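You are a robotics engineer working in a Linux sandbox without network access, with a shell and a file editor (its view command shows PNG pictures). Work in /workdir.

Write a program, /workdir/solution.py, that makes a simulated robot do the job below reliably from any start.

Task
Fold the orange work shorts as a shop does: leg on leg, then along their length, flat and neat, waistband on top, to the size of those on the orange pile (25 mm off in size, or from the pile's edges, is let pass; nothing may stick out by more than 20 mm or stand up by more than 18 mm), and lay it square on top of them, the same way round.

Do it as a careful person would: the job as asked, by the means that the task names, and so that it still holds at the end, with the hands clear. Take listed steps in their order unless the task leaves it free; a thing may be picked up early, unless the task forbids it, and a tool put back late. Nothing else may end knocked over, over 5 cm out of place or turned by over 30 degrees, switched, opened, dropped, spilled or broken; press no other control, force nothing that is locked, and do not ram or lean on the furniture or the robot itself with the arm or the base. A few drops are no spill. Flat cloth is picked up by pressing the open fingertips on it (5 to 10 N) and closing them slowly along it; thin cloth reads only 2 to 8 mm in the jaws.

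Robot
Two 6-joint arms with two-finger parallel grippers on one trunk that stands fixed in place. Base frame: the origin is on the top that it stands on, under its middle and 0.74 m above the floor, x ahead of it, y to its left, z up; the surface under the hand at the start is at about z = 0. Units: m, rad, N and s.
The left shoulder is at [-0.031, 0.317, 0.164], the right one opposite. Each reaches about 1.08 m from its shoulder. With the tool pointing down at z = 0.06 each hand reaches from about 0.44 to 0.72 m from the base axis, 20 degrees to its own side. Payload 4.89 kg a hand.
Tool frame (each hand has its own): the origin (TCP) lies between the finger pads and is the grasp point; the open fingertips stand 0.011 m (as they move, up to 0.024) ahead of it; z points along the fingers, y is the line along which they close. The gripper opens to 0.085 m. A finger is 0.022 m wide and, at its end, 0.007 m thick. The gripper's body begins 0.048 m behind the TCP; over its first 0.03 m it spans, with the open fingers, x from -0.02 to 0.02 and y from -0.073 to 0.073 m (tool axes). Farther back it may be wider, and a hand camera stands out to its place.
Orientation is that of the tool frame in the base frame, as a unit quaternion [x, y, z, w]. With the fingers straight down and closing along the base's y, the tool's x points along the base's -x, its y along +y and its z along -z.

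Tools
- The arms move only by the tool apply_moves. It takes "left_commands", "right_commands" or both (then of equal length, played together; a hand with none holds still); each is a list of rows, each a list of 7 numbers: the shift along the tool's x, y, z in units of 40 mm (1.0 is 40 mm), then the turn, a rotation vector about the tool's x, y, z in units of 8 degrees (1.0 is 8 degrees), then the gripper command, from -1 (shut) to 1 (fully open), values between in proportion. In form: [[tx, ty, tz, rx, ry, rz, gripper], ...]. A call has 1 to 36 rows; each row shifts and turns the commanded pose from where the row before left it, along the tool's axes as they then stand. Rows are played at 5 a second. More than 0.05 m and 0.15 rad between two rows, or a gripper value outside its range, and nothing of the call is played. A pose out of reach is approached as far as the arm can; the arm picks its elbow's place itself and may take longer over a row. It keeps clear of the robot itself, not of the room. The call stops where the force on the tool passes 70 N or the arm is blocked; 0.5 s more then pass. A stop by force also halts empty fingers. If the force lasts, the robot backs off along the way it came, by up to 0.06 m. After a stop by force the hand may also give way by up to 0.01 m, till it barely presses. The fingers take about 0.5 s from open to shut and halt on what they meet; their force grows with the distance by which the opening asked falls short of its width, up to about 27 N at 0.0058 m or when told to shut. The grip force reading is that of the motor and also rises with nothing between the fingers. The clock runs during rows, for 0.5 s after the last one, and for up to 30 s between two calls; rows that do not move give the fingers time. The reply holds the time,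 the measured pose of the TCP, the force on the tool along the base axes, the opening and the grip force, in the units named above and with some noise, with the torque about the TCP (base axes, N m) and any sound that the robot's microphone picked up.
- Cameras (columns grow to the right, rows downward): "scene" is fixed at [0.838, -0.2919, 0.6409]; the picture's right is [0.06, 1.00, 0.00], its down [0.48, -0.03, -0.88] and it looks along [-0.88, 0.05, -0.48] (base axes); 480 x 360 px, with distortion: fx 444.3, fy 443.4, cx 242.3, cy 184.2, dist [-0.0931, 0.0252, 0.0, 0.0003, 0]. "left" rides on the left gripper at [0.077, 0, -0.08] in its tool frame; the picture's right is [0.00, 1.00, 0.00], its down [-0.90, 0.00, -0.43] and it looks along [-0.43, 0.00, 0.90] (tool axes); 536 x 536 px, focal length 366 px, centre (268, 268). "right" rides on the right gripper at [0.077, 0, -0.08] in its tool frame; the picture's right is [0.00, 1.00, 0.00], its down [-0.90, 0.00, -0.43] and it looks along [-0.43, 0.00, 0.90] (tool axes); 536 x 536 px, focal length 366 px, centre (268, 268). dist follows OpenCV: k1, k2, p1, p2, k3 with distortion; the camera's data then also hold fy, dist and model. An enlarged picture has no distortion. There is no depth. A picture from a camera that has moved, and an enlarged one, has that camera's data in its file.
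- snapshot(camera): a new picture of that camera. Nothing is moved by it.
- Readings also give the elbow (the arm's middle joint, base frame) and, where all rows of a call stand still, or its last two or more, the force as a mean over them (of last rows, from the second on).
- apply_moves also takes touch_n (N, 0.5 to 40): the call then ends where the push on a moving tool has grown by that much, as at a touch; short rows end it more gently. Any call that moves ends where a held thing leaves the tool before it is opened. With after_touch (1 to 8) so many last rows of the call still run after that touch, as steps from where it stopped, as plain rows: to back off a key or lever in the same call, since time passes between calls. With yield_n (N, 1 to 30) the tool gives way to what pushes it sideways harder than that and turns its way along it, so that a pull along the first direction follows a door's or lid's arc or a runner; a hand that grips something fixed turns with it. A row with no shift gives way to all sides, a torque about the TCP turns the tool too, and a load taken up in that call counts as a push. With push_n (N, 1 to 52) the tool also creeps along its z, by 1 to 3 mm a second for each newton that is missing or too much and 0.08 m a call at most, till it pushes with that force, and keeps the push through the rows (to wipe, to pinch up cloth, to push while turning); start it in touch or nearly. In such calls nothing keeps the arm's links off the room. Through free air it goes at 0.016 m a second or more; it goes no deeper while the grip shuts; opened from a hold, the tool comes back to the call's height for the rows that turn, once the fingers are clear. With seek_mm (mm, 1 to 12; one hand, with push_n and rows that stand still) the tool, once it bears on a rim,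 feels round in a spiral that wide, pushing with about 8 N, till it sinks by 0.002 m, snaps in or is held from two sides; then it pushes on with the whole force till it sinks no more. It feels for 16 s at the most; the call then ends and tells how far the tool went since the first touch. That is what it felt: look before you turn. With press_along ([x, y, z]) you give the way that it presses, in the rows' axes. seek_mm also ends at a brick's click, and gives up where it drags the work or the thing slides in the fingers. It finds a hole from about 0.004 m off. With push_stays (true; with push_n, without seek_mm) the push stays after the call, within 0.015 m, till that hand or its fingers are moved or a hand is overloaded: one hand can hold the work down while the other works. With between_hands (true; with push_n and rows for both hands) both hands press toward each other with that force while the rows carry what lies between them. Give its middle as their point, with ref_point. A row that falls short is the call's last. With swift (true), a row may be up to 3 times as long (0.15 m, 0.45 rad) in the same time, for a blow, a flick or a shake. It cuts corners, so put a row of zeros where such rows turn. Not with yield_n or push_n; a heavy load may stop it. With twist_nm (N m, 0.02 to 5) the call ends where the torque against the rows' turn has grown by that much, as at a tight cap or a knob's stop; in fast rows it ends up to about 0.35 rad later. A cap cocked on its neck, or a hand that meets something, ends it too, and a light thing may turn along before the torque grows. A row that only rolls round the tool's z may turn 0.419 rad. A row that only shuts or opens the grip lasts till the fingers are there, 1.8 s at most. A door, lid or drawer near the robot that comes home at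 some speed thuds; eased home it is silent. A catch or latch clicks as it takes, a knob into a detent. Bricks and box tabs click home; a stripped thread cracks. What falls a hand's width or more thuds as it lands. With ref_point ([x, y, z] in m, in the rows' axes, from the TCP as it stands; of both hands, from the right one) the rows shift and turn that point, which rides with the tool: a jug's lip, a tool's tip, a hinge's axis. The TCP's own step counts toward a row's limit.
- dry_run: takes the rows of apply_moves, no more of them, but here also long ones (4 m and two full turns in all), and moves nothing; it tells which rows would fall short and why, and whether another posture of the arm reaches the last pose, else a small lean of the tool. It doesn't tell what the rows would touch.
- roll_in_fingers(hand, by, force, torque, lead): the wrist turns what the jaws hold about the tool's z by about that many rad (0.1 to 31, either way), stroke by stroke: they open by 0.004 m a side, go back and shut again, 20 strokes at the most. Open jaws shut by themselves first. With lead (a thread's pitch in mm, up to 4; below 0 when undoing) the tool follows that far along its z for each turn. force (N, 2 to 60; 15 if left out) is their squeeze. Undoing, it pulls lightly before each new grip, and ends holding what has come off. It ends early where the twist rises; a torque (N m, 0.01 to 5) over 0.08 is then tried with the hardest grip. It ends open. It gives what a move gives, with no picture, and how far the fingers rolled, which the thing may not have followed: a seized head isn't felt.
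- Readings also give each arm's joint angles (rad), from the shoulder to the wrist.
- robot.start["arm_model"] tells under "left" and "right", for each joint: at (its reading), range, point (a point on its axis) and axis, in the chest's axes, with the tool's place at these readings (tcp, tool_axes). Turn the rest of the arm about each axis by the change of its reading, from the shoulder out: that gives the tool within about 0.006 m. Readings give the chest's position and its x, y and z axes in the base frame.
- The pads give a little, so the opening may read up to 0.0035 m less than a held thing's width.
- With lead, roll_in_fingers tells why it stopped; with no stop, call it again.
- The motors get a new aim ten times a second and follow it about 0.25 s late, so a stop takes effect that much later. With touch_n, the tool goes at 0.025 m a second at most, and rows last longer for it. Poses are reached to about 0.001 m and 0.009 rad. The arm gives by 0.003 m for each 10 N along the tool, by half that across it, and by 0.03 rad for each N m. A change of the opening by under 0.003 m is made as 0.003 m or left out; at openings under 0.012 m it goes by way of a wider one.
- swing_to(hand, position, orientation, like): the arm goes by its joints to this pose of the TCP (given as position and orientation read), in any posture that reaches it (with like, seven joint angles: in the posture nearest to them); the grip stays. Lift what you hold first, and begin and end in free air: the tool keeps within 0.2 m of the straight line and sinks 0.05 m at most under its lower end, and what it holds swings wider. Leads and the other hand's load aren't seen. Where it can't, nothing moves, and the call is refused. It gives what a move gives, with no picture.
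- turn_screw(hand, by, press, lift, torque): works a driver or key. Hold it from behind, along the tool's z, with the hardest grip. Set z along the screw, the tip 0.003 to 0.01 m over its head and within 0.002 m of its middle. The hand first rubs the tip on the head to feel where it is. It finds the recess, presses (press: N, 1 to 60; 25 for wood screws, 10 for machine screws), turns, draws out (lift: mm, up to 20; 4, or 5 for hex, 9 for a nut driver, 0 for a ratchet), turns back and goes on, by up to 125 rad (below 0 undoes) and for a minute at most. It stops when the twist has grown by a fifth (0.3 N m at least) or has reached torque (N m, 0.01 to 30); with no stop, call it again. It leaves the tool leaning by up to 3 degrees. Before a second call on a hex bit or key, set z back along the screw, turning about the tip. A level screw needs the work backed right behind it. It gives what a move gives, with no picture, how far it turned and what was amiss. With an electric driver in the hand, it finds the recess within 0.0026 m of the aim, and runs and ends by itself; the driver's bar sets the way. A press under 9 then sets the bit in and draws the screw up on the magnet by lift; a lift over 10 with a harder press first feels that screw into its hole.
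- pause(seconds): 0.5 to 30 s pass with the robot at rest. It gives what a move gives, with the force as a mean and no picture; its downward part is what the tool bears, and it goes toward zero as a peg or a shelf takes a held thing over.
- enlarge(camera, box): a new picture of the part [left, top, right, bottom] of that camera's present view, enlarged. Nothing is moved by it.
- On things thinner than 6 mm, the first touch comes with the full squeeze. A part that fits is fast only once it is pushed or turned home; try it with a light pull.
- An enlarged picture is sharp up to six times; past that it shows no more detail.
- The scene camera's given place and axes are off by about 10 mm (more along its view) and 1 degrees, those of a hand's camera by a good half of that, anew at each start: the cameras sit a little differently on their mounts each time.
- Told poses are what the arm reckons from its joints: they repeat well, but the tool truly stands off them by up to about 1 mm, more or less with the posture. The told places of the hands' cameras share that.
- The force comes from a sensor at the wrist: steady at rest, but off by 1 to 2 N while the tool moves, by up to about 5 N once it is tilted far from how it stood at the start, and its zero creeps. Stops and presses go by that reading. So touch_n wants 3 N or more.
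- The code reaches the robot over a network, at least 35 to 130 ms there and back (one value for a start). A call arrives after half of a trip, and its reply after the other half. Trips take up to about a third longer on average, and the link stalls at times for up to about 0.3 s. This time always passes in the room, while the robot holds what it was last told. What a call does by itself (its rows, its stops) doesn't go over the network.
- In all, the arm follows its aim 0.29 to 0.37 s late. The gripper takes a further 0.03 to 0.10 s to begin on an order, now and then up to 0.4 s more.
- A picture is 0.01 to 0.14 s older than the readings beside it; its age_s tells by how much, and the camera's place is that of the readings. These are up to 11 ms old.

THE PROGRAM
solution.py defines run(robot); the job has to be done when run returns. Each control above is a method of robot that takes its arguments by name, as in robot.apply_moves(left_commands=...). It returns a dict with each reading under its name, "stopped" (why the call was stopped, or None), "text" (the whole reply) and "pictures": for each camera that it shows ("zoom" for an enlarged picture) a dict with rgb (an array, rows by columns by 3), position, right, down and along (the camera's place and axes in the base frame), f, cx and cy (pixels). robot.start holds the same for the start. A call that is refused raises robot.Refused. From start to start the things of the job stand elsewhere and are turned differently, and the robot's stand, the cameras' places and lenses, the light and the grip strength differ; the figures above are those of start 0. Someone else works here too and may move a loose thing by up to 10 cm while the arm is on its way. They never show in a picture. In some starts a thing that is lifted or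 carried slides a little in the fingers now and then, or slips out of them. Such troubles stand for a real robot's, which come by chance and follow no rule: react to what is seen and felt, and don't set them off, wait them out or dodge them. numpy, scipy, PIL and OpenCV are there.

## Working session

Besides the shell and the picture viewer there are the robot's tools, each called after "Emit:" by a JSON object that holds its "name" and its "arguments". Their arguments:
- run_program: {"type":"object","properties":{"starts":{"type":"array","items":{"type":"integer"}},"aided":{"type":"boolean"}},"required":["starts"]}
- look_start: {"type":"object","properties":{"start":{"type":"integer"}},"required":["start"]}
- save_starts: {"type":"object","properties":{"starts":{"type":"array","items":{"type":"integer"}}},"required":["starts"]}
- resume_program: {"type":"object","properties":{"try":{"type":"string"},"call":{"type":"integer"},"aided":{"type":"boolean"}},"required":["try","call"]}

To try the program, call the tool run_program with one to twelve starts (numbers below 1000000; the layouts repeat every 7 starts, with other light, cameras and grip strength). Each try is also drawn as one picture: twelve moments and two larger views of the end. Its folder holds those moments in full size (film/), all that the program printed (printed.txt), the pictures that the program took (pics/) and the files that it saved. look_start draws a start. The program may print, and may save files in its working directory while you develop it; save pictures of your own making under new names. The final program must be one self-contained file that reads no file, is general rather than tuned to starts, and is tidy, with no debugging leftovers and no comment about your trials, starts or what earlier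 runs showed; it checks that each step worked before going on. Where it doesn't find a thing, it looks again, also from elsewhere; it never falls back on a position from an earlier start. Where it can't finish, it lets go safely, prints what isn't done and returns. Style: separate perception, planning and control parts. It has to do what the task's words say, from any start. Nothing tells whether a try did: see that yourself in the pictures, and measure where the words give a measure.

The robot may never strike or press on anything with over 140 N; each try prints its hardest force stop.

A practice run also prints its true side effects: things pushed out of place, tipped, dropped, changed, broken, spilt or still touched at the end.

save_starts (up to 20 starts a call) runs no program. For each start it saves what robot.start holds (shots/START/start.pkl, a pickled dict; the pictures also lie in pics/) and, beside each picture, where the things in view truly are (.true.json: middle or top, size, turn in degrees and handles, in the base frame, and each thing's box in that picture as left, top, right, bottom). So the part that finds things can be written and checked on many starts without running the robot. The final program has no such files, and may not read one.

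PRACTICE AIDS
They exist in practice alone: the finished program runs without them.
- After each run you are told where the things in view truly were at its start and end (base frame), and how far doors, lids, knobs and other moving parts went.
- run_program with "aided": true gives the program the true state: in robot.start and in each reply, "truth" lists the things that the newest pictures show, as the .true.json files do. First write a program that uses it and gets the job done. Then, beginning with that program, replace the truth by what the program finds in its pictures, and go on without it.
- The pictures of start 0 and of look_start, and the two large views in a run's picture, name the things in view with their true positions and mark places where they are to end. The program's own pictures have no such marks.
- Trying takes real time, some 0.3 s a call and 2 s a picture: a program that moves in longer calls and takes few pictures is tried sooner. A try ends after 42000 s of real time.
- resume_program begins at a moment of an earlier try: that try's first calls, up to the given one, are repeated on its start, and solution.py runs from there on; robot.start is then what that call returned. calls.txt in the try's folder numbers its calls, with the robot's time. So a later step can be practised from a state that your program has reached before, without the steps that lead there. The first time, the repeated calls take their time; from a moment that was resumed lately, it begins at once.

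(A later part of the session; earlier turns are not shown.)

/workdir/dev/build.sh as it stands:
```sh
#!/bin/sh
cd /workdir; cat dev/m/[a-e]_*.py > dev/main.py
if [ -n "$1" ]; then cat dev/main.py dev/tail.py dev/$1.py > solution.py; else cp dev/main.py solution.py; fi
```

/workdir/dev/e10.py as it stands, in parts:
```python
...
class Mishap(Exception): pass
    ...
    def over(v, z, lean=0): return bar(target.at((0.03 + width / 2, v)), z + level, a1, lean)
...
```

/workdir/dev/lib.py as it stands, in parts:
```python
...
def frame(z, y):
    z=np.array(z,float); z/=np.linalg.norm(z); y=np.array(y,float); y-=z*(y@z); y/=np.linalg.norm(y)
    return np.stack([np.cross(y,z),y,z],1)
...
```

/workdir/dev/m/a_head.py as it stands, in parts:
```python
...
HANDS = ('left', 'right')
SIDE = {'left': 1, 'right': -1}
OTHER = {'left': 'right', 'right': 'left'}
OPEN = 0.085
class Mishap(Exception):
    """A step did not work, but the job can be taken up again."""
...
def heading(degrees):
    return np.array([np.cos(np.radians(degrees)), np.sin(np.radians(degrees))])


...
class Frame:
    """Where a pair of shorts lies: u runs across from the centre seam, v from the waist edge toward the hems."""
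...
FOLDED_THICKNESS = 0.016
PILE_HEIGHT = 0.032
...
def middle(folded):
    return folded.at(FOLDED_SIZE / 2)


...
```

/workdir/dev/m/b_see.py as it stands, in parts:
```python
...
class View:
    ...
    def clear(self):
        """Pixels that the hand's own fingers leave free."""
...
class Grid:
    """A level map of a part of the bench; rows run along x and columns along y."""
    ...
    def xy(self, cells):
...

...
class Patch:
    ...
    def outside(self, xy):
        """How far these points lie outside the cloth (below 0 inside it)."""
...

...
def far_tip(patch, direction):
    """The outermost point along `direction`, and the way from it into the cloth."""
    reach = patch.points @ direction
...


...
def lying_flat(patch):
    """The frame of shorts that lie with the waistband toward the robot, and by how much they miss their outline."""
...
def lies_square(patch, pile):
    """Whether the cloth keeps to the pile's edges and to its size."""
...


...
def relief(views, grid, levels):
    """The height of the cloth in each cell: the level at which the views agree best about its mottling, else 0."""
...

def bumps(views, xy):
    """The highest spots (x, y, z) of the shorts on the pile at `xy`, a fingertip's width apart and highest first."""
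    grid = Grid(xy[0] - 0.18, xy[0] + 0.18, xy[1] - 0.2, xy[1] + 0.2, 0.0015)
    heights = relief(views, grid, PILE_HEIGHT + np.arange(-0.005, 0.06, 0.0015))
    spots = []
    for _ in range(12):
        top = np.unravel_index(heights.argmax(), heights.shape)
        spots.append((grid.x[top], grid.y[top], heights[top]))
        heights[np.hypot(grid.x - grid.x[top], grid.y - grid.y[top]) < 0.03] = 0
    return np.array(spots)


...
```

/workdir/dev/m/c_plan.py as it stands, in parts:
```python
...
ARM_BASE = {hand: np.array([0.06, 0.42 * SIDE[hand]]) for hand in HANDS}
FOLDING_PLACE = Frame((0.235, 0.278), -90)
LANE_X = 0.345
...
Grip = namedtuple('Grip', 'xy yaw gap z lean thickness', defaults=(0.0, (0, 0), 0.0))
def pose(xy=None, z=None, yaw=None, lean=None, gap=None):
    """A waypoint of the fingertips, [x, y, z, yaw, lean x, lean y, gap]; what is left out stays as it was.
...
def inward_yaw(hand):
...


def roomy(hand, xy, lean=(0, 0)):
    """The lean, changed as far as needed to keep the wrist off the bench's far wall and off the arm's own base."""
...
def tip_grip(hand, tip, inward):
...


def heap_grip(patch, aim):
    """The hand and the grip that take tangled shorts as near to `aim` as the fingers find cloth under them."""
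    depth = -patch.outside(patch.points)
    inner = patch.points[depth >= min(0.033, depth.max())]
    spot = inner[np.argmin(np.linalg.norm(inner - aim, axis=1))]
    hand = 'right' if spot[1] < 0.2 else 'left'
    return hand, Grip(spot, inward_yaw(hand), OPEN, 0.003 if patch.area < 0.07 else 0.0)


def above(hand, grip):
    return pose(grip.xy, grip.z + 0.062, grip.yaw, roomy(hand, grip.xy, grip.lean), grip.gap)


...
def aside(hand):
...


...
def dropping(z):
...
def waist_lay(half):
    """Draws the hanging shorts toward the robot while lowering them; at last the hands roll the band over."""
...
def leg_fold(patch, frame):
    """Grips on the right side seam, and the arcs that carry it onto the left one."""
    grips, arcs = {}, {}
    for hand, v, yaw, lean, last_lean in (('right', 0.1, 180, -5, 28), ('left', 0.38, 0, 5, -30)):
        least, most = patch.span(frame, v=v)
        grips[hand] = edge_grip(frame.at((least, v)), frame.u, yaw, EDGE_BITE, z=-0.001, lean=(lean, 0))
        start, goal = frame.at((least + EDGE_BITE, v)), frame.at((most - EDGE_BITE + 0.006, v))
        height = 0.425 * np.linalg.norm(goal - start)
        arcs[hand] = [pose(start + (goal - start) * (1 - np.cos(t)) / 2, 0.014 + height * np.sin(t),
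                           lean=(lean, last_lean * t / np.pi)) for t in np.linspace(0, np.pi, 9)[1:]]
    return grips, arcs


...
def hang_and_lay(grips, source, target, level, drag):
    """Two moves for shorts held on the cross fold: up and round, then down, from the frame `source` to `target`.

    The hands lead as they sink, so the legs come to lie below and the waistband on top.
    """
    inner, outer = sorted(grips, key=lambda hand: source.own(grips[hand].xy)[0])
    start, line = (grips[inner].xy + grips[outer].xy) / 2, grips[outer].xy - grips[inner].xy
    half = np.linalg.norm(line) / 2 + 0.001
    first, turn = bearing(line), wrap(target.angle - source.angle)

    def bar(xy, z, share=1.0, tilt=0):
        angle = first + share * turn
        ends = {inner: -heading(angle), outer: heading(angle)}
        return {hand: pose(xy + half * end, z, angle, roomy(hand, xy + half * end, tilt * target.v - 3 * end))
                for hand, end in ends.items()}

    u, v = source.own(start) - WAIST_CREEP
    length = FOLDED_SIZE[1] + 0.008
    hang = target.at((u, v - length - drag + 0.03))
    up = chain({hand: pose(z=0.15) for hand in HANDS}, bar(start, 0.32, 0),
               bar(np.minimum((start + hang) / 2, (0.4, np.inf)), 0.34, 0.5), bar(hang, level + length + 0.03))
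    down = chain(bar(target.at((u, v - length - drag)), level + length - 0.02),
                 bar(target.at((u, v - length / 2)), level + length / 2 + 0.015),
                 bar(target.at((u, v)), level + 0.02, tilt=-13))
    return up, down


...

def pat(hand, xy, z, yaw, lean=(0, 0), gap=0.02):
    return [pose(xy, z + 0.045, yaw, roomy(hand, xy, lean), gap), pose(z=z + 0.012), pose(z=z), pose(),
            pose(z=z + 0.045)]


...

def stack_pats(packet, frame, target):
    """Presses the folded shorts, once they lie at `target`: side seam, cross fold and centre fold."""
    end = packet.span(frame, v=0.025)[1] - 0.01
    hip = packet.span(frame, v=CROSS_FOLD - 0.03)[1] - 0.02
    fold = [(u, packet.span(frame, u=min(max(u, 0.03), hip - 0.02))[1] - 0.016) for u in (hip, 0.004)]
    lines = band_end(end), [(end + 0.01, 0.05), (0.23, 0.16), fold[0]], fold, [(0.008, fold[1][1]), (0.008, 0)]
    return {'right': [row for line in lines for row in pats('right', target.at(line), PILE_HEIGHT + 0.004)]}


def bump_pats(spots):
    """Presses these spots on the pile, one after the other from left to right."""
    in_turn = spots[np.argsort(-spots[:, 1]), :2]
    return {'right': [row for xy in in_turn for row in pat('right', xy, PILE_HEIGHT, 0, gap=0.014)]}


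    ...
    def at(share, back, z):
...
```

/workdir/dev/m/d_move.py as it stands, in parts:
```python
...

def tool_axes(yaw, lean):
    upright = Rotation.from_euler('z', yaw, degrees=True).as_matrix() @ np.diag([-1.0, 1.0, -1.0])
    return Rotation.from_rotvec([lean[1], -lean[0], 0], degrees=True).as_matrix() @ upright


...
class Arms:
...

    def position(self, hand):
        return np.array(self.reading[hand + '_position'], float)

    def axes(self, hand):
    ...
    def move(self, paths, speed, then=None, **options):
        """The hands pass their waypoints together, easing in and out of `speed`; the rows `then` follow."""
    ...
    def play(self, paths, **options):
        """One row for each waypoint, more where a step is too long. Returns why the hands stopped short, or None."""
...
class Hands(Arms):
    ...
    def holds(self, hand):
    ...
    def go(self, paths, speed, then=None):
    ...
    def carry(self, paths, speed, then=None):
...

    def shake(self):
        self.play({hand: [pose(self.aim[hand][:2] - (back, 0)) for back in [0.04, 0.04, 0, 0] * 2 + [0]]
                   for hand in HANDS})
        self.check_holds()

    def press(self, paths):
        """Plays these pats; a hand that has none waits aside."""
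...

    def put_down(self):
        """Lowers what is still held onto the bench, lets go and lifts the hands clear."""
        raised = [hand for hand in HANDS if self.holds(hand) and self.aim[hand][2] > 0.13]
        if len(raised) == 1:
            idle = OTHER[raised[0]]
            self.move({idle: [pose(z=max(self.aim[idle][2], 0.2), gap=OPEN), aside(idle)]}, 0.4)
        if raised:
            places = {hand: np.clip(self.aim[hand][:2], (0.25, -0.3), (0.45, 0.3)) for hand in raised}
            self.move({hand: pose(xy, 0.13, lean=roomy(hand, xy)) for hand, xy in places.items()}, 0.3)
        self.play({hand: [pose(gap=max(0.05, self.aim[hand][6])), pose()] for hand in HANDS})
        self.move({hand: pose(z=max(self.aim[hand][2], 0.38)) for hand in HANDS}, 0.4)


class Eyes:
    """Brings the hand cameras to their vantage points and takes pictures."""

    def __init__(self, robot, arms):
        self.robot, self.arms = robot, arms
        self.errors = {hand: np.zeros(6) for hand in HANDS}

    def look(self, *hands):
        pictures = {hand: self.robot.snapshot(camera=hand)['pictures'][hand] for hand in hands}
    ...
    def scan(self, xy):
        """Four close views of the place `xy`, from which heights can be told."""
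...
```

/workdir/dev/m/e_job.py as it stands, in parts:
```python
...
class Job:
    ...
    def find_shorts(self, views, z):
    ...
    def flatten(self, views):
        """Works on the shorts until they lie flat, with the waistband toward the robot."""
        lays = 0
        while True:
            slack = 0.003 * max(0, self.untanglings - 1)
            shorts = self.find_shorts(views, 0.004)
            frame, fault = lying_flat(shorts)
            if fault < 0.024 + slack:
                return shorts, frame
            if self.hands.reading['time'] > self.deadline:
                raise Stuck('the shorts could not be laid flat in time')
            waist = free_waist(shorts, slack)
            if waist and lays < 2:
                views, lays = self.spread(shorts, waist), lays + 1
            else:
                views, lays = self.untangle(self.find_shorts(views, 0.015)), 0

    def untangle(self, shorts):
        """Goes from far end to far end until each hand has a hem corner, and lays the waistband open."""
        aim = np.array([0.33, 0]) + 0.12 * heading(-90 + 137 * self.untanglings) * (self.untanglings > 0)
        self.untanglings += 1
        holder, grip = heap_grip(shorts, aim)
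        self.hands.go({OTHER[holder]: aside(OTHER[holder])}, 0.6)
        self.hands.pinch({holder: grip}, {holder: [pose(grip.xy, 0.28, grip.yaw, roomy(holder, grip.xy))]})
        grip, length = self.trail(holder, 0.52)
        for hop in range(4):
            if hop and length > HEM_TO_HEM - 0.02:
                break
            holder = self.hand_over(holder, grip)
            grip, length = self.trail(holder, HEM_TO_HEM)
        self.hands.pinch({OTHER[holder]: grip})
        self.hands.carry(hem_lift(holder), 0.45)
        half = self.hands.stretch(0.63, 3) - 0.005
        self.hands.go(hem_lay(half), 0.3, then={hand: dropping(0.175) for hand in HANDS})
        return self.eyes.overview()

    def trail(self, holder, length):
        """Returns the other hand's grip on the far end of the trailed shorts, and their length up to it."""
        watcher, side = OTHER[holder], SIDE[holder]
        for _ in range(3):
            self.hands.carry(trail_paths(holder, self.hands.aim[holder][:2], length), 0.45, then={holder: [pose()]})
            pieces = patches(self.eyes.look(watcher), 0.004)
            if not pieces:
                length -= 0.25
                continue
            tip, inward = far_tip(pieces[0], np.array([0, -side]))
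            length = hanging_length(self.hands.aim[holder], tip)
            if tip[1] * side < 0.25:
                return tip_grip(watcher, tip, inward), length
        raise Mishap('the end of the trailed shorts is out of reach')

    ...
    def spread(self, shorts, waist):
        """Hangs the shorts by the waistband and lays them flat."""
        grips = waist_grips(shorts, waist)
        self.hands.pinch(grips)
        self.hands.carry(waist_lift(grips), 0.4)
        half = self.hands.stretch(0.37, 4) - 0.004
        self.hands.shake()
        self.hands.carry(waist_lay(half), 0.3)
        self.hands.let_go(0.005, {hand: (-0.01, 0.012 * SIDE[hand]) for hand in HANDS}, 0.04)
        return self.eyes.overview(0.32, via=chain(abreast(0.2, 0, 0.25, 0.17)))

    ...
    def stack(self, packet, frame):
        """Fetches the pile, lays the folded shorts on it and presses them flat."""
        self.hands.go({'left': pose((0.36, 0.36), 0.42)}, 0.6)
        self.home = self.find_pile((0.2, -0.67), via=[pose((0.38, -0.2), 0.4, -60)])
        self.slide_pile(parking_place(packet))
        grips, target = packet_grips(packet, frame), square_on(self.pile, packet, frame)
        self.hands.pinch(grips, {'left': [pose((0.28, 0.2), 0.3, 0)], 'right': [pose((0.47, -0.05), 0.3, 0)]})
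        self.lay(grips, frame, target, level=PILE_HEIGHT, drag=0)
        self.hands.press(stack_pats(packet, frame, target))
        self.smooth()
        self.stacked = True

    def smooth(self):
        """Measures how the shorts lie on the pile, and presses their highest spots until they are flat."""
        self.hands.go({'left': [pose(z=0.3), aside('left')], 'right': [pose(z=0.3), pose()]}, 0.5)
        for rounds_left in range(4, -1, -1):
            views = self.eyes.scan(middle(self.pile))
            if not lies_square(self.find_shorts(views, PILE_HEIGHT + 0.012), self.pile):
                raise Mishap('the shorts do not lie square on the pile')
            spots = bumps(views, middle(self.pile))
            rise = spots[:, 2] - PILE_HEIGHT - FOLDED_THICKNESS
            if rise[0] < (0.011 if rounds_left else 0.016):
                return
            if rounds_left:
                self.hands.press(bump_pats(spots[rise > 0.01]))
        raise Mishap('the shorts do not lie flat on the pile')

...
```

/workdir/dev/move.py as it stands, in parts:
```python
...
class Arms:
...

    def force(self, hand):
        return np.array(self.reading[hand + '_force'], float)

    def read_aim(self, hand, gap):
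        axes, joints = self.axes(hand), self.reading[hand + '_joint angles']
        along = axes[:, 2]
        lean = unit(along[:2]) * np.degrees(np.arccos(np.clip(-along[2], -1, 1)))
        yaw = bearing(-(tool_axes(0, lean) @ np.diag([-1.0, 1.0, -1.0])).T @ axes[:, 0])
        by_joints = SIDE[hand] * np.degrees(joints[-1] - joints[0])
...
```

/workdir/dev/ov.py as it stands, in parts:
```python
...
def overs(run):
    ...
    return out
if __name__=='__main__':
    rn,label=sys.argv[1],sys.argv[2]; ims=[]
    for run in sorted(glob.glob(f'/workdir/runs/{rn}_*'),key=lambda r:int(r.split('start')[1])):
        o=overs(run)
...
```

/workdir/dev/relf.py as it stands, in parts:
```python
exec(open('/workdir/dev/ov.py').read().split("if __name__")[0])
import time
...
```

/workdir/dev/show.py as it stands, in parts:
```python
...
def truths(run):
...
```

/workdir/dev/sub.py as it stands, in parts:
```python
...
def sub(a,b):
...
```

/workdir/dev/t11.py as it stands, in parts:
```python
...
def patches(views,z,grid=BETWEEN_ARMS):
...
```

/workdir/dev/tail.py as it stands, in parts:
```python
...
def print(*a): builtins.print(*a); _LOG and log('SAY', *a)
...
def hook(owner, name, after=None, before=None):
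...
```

View /workdir/pics/a.png

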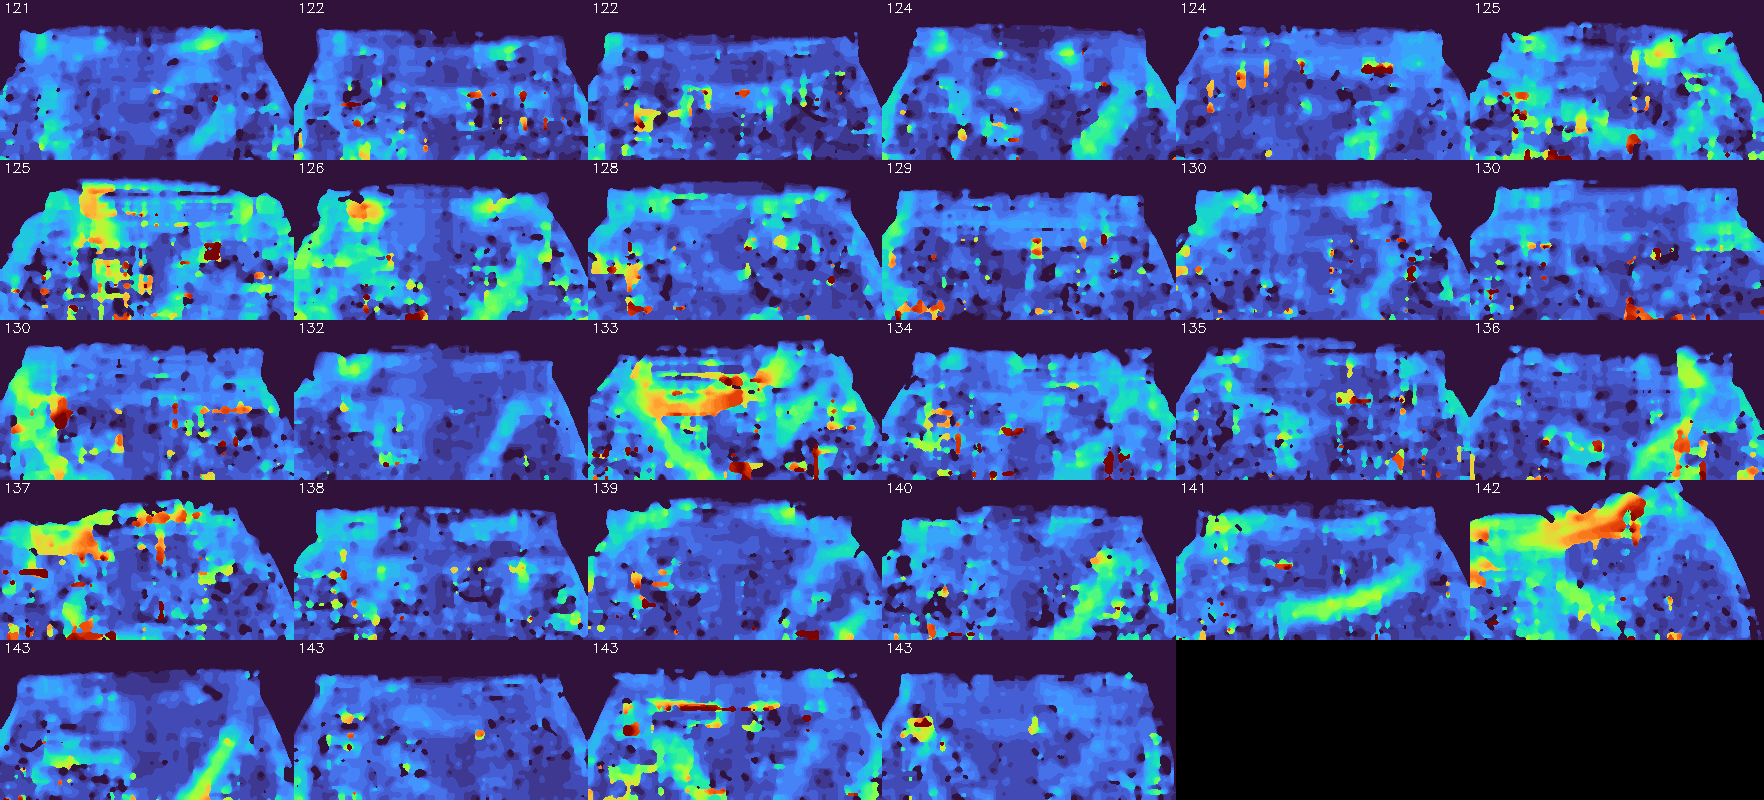

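```bash
cd /workdir && mkdir -p dev/old/m21 && cp dev/m/*.py dev/old/m21/ && cat dev/sub.py && python3 - <<'E'
exec(open('/workdir/dev/sub.py').read())
# arm give
sub('''    def position(self, hand):
        return np.array(self.reading[hand + '_position'], float)
''','''    def force(self, hand):
        return np.array(self.reading[hand + '_force'], float)

    def position(self, hand):
        """Where the TCP would stand if the arm did not give under its load; the next rows go on from there."""
        force = self.force(hand)
        return self.reading[hand + '_position'] - ARM_GIVE * force * (np.linalg.norm(force) > 5)
''')
sub('''def tool_axes(yaw, lean):''','''ARM_GIVE = 0.0003


def tool_axes(yaw, lean):''')
sub("0.014 + height * np.sin(t)","0.011 + height * np.sin(t)")
# lay clearance
sub("FOLDING_PLACE = Frame((0.235, 0.278), -90)","FOLDING_PLACE = Frame((0.235, 0.265), -90)")
sub("def bar(xy, z, share=1.0, tilt=0):","def bar(xy, z, share=1.0):")
sub("roomy(hand, xy + half * end, tilt * target.v - 3 * end))","roomy(hand, xy + half * end, -13 * share * target.v - 3 * end))")
sub("bar(target.at((u, v)), level + 0.02, tilt=-13))","bar(target.at((u, v)), level + 0.02))")
# slacken
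sub('''    def shake(self):''','''    def slacken(self):
        """Eases a hard pull between the hands, or the cloth would spring aside when they let go."""
        pull = (self.force('right')[1] - self.force('left')[1]) / 2
        if pull > 8:
            ease = 1.3 * ARM_GIVE * (pull - 3)
            self.play({hand: [pose(self.aim[hand][:2] - (0, SIDE[hand] * ease)), pose()] for hand in HANDS})

    def shake(self):''')
sub('''        self.hands.carry(waist_lay(half), 0.3)
''','''        self.hands.carry(waist_lay(half), 0.3)
        self.hands.slacken()
''')
# put_down
s=open('/workdir/dev/m/d_move.py').read()
old=s[s.index('    def put_down(self):'):s.index('class Eyes')]
sub(old,'''    def withdraw(self, hand):
        """Opens a hand and takes it aside. If it reaches across, it first draws straight back, lest the wrists hook."""
        x, y, z = self.aim[hand][:3]
        self.play({hand: [pose(gap=max(0.05, self.aim[hand][6])), pose()]})
        self.move({hand: [pose(z=max(z, 0.2)), pose((x, SIDE[hand] * max(0, y * SIDE[hand]))), aside(hand)]}, 0.5)

    def put_down(self):
        """Lowers what is still held onto the middle of the bench, lets go and takes the hands clear."""
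        in_turn = sorted(HANDS, key=lambda hand: self.aim[hand][1] * SIDE[hand])
        raised = {hand: self.aim[hand][:2] for hand in in_turn if self.holds(hand) and self.aim[hand][2] > 0.13}
        if len(raised) == 1:
            self.withdraw(OTHER[next(iter(raised))])
        if raised:
            load = np.mean(list(raised.values()), axis=0)
            shift = np.clip(load, (0.33, -0.12), (0.38, 0.12)) - load
            self.move({hand: pose(xy + shift, 0.13, lean=roomy(hand, xy + shift)) for hand, xy in raised.items()}, 0.3)
            self.play({hand: dropping(0.13) for hand in raised})
        for hand in in_turn:
            self.withdraw(hand)


''')
# heap grip
s=open('/workdir/dev/m/c_plan.py').read()
old=s[s.index('def heap_grip('):s.index('def above(')]
sub(old,'''def hand_for(xy):
    return 'right' if xy[1] < 0.2 else 'left'


def heap_grip(patch, turn):
    """The hand and the grip that take tangled shorts: in their midst, and in two turns of three at a loose end."""
    tips = [far_tip(patch, heading(angle)) for angle in range(-120, 121, 30)]
    tips = [(tip, inward) for tip, inward in tips if 0.26 < tip[0] < 0.51 and abs(tip[1]) < 0.33]
    if tips and turn % 3:
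        tip, inward = max(tips, key=lambda end: np.linalg.norm(end[0] - patch.points.mean(0)))
        return hand_for(tip), tip_grip(hand_for(tip), tip, inward)
    aim = np.array([0.33, 0]) + 0.12 * heading(-90 + 137 * turn) * (turn > 0)
    depth = -patch.outside(patch.points)
    inner = patch.points[depth >= min(0.033, depth.max())]
    spot = inner[np.argmin(np.linalg.norm(inner - aim, axis=1))]
    return hand_for(spot), Grip(spot, inward_yaw(hand_for(spot)), OPEN, 0.003 if patch.area < 0.07 else 0.0)


''')
sub('''        aim = np.array([0.33, 0]) + 0.12 * heading(-90 + 137 * self.untanglings) * (self.untanglings > 0)
        self.untanglings += 1
        holder, grip = heap_grip(shorts, aim)
''','''        holder, grip = heap_grip(shorts, self.untanglings)
        self.untanglings += 1
''')
sub("            if tip[1] * side < 0.25:","            if tip[1] * side < 0.25 and np.linalg.norm(tip - ARM_BASE[holder]) > 0.325:")
# gape
sub('''def bumps(views, xy):''','''def raised_share(views, frame):
    """How much of the waistband's middle stands high off the bench, as it does where one ply is turned over."""
    grid = Grid(frame.origin[0], frame.origin[0] + 0.14, frame.origin[1] - 0.13, frame.origin[1] + 0.13, 0.0015)
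    return float(np.mean(relief(views, grid, np.arange(-0.003, 0.065, 0.0015)) > 0.03))


def bumps(views, xy):''')
sub("            if fault < 0.024 + slack:","            if fault < 0.024 + slack and raised_share(views, frame) < 0.1 + 10 * slack:")
# pats
s=open('/workdir/dev/m/c_plan.py').read()
sub(s[s.index('def stack_pats('):s.index('def bump_pats(')],'')
sub("        self.hands.press(stack_pats(packet, frame, target))\n","")
sub('''def pat(hand, xy, z, yaw, lean=(0, 0), gap=0.02):
    return [pose(xy, z + 0.045, yaw, roomy(hand, xy, lean), gap), pose(z=z + 0.012), pose(z=z), pose(),
            pose(z=z + 0.045)]''','''def pat(hand, xy, z, yaw, lean=(0, 0), gap=0.02, slowing=(0.012,)):
    return [pose(xy, z + 0.045, yaw, roomy(hand, xy, lean), gap), *(pose(z=z + rise) for rise in slowing), pose(z=z),
            pose(), pose(z=z + 0.045)]''')
sub('''    return {'right': [row for xy in in_turn for row in pat('right', xy, PILE_HEIGHT, 0, gap=0.014)]}''',
'''    return {'right': [row for xy in in_turn
                      for row in pat('right', xy, PILE_HEIGHT + 0.001, 0, gap=0.014, slowing=(0.021, 0.009))]}''')
s=open('/workdir/dev/m/e_job.py').read()
sub(s[s.index('        for rounds_left in range(4, -1, -1):'):s.index("        raise Mishap('the shorts do not lie flat")],'''        for good_enough in (0.011, 0.011, 0.011, 0.0125, 0.0125, 0.014, 0.0155, 0.017):
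            views = self.eyes.scan(middle(self.pile))
            if not lies_square(self.find_shorts(views, PILE_HEIGHT + 0.012), self.pile):
                raise Mishap('the shorts do not lie square on the pile')
            spots = bumps(views, middle(self.pile))
            rise = spots[:, 2] - PILE_HEIGHT - FOLDED_THICKNESS
            if rise[0] < good_enough:
                return
            self.hands.press(bump_pats(spots[rise > 0.01]))
''')
E
sh dev/build.sh && cat > dev/t12.py <<'E'
exec(open('/workdir/dev/ov.py').read().split("if __name__")[0])
for rn in sys.argv[1:]:
 for run in sorted(glob.glob(f'/workdir/runs/{rn}_*'),key=lambda r:int(r.split('start')[1])):
    o=overs(run); V=views(run); T=truths(run)
    for ks in o.get('flat',[]):
        vs=[V[k] for k in ks]; p=patches(vs,0.004)[0]; F,fault=lying_flat(p)
        print(run[-3:],round(fault,3),round(raised_share(vs,F),3),T[ks[-1]][4,2],end=' | ')
E
head -12 dev/ov.py; python3 dev/t12.py 019 020 021
```

```text
import glob
def sub(a,b):
    hits=[f for f in glob.glob('/workdir/dev/m/*.py') if a in open(f).read()]
    assert len(hits)==1 and open(hits[0]).read().count(a)==1,(hits,a)
    s=open(hits[0]).read(); open(hits[0],'w').write(s.replace(a,b))
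exec(open('/workdir/dev/show.py').read())
def overs(run):
    L=open(run+'/log.txt').read().split('\n'); out={}
    for i,l in enumerate(L):
        if l.startswith('OVER'):
            ks=[int(re.match(r'\[(\d+)\]',x)[1]) for x in L[i+1:i+3] if re.match(r'\[(\d+)\] snap',x)]
            out.setdefault(l.split()[1] if len(l.split())>1 else '',[]).append(ks)
    return out
if __name__=='__main__':
    rn,label=sys.argv[1],sys.argv[2]; ims=[]
    for run in sorted(glob.glob(f'/workdir/runs/{rn}_*'),key=lambda r:int(r.split('start')[1])):
        o=overs(run)
108 0.018 0.043 0.006 | 109 inf 0.117 0.027 | 110 0.023 0.026 0.005 | 113 0.021 0.007 0.002 | 115 0.014 0.006 0.002 | 116 0.013 0.021 0.005 | 119 inf 0.138 0.001 | 121 0.011 0.006 0.003 | 122 0.019 0.033 0.005 | 122 0.051 0.036 0.005 | 124 0.021 0.005 0.003 | 124 0.008 0.046 0.002 | 125 0.021 0.02 0.002 | 125 0.033 0.129 0.006 | 126 0.06 0.045 0.002 | 128 0.014 0.017 0.002 | 129 0.018 0.028 0.004 | 130 0.036 0.006 0.005 | 130 0.03 0.02 0.004 | 130 0.016 0.061 0.002 | 132 0.012 0.003 0.007 | 133 0.024 0.206 0.044 | 134 0.017 0.033 0.006 | 135 0.018 0.032 0.002 | 136 0.019 0.045 0.005 | 137 0.048 0.189 0.029 | 138 0.014 0.01 0.002 | 139 0.012 0.032 0.002 | 140 0.009 0.027 0.003 | 141 0.016 0.007 0.003 | 142 inf 0.248 0.039 | 143 0.034 0.002 0.003 | 143 0.047 0.003 0.003 | 143 0.069 0.065 0.003 | 143 0.05 0.016 0.002 | 
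```

```bash
cd /workdir && ls dev dev/m runs | head -120 && wc -l dev/m/*.py && cat dev/v21.py && cat dev/build.sh
```

```text
dev:
build.sh
bw.py
cal.py
dbg.py
e1.py
e10.py
e2.py
e3.py
e4.py
e5.py
e6.py
e7.py
e8.py
e9.py
ev.sh
fake.py
fake2.py
gap.py
gap2.py
head.py
job.py
kin.py
lib.py
m
main.py
move.py
near.py
old
ov.py
ovg.py
p1.py
p2.py
pilev.py
raw.py
reg.py
rel.py
relf.py
scene.py
see.py
shape.py
sheet.py
show.py
size.py
sq.py
st.py
st2.py
stagea.py
sub.py
t10.py
t11.py
t12.py
t8.py
t9.py
tail.py
ten.py
tips.py
tp2.py
v17.py
v18.py
v19.py
v20.py
v21.py
viz.py
ww.py

dev/m:
a_head.py
b_see.py
c_plan.py
d_move.py
e_job.py

runs:
002_start1
003_start0
004_start0
005_start0
005_start1
005_start2
005_start3
006_start12
006_start13
006_start14
006_start16
006_start17
006_start18
006_start19
006_start20
006_start21
006_start22
006_start23
007_start0
008_start2
009_start0
009_start1
009_start2
009_start3
009_start4
009_start5
009_start6
010_start24
010_start25
010_start26
010_start27
010_start28
010_start30
010_start31
010_start32
010_start33
010_start34
010_start35
011_start36
011_start37
011_start38
011_start39
011_start40
011_start41
011_start42
011_start43
  113 dev/m/a_head.py
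  323 dev/m/b_see.py
  328 dev/m/c_plan.py
  245 dev/m/d_move.py
  239 dev/m/e_job.py
 1248 total
def variant(k):
    global PATIENCE, ZOOM
    PATIENCE = 280; ZOOM = ()
    if k % 2:
        _press = Hands.press
        Hands.press = lambda H, paths: None if sys._getframe(1).f_code.co_name == 'stack' else _press(H, paths)
    hook(Job, 'smooth', lambda out, job: scene_zoom(job.pile.at((0.15, 0.1)), 'placed'))
#!/bin/sh
cd /workdir; cat dev/m/[a-e]_*.py > dev/main.py
if [ -n "$1" ]; then cat dev/main.py dev/tail.py dev/$1.py > solution.py; else cp dev/main.py solution.py; fi
```

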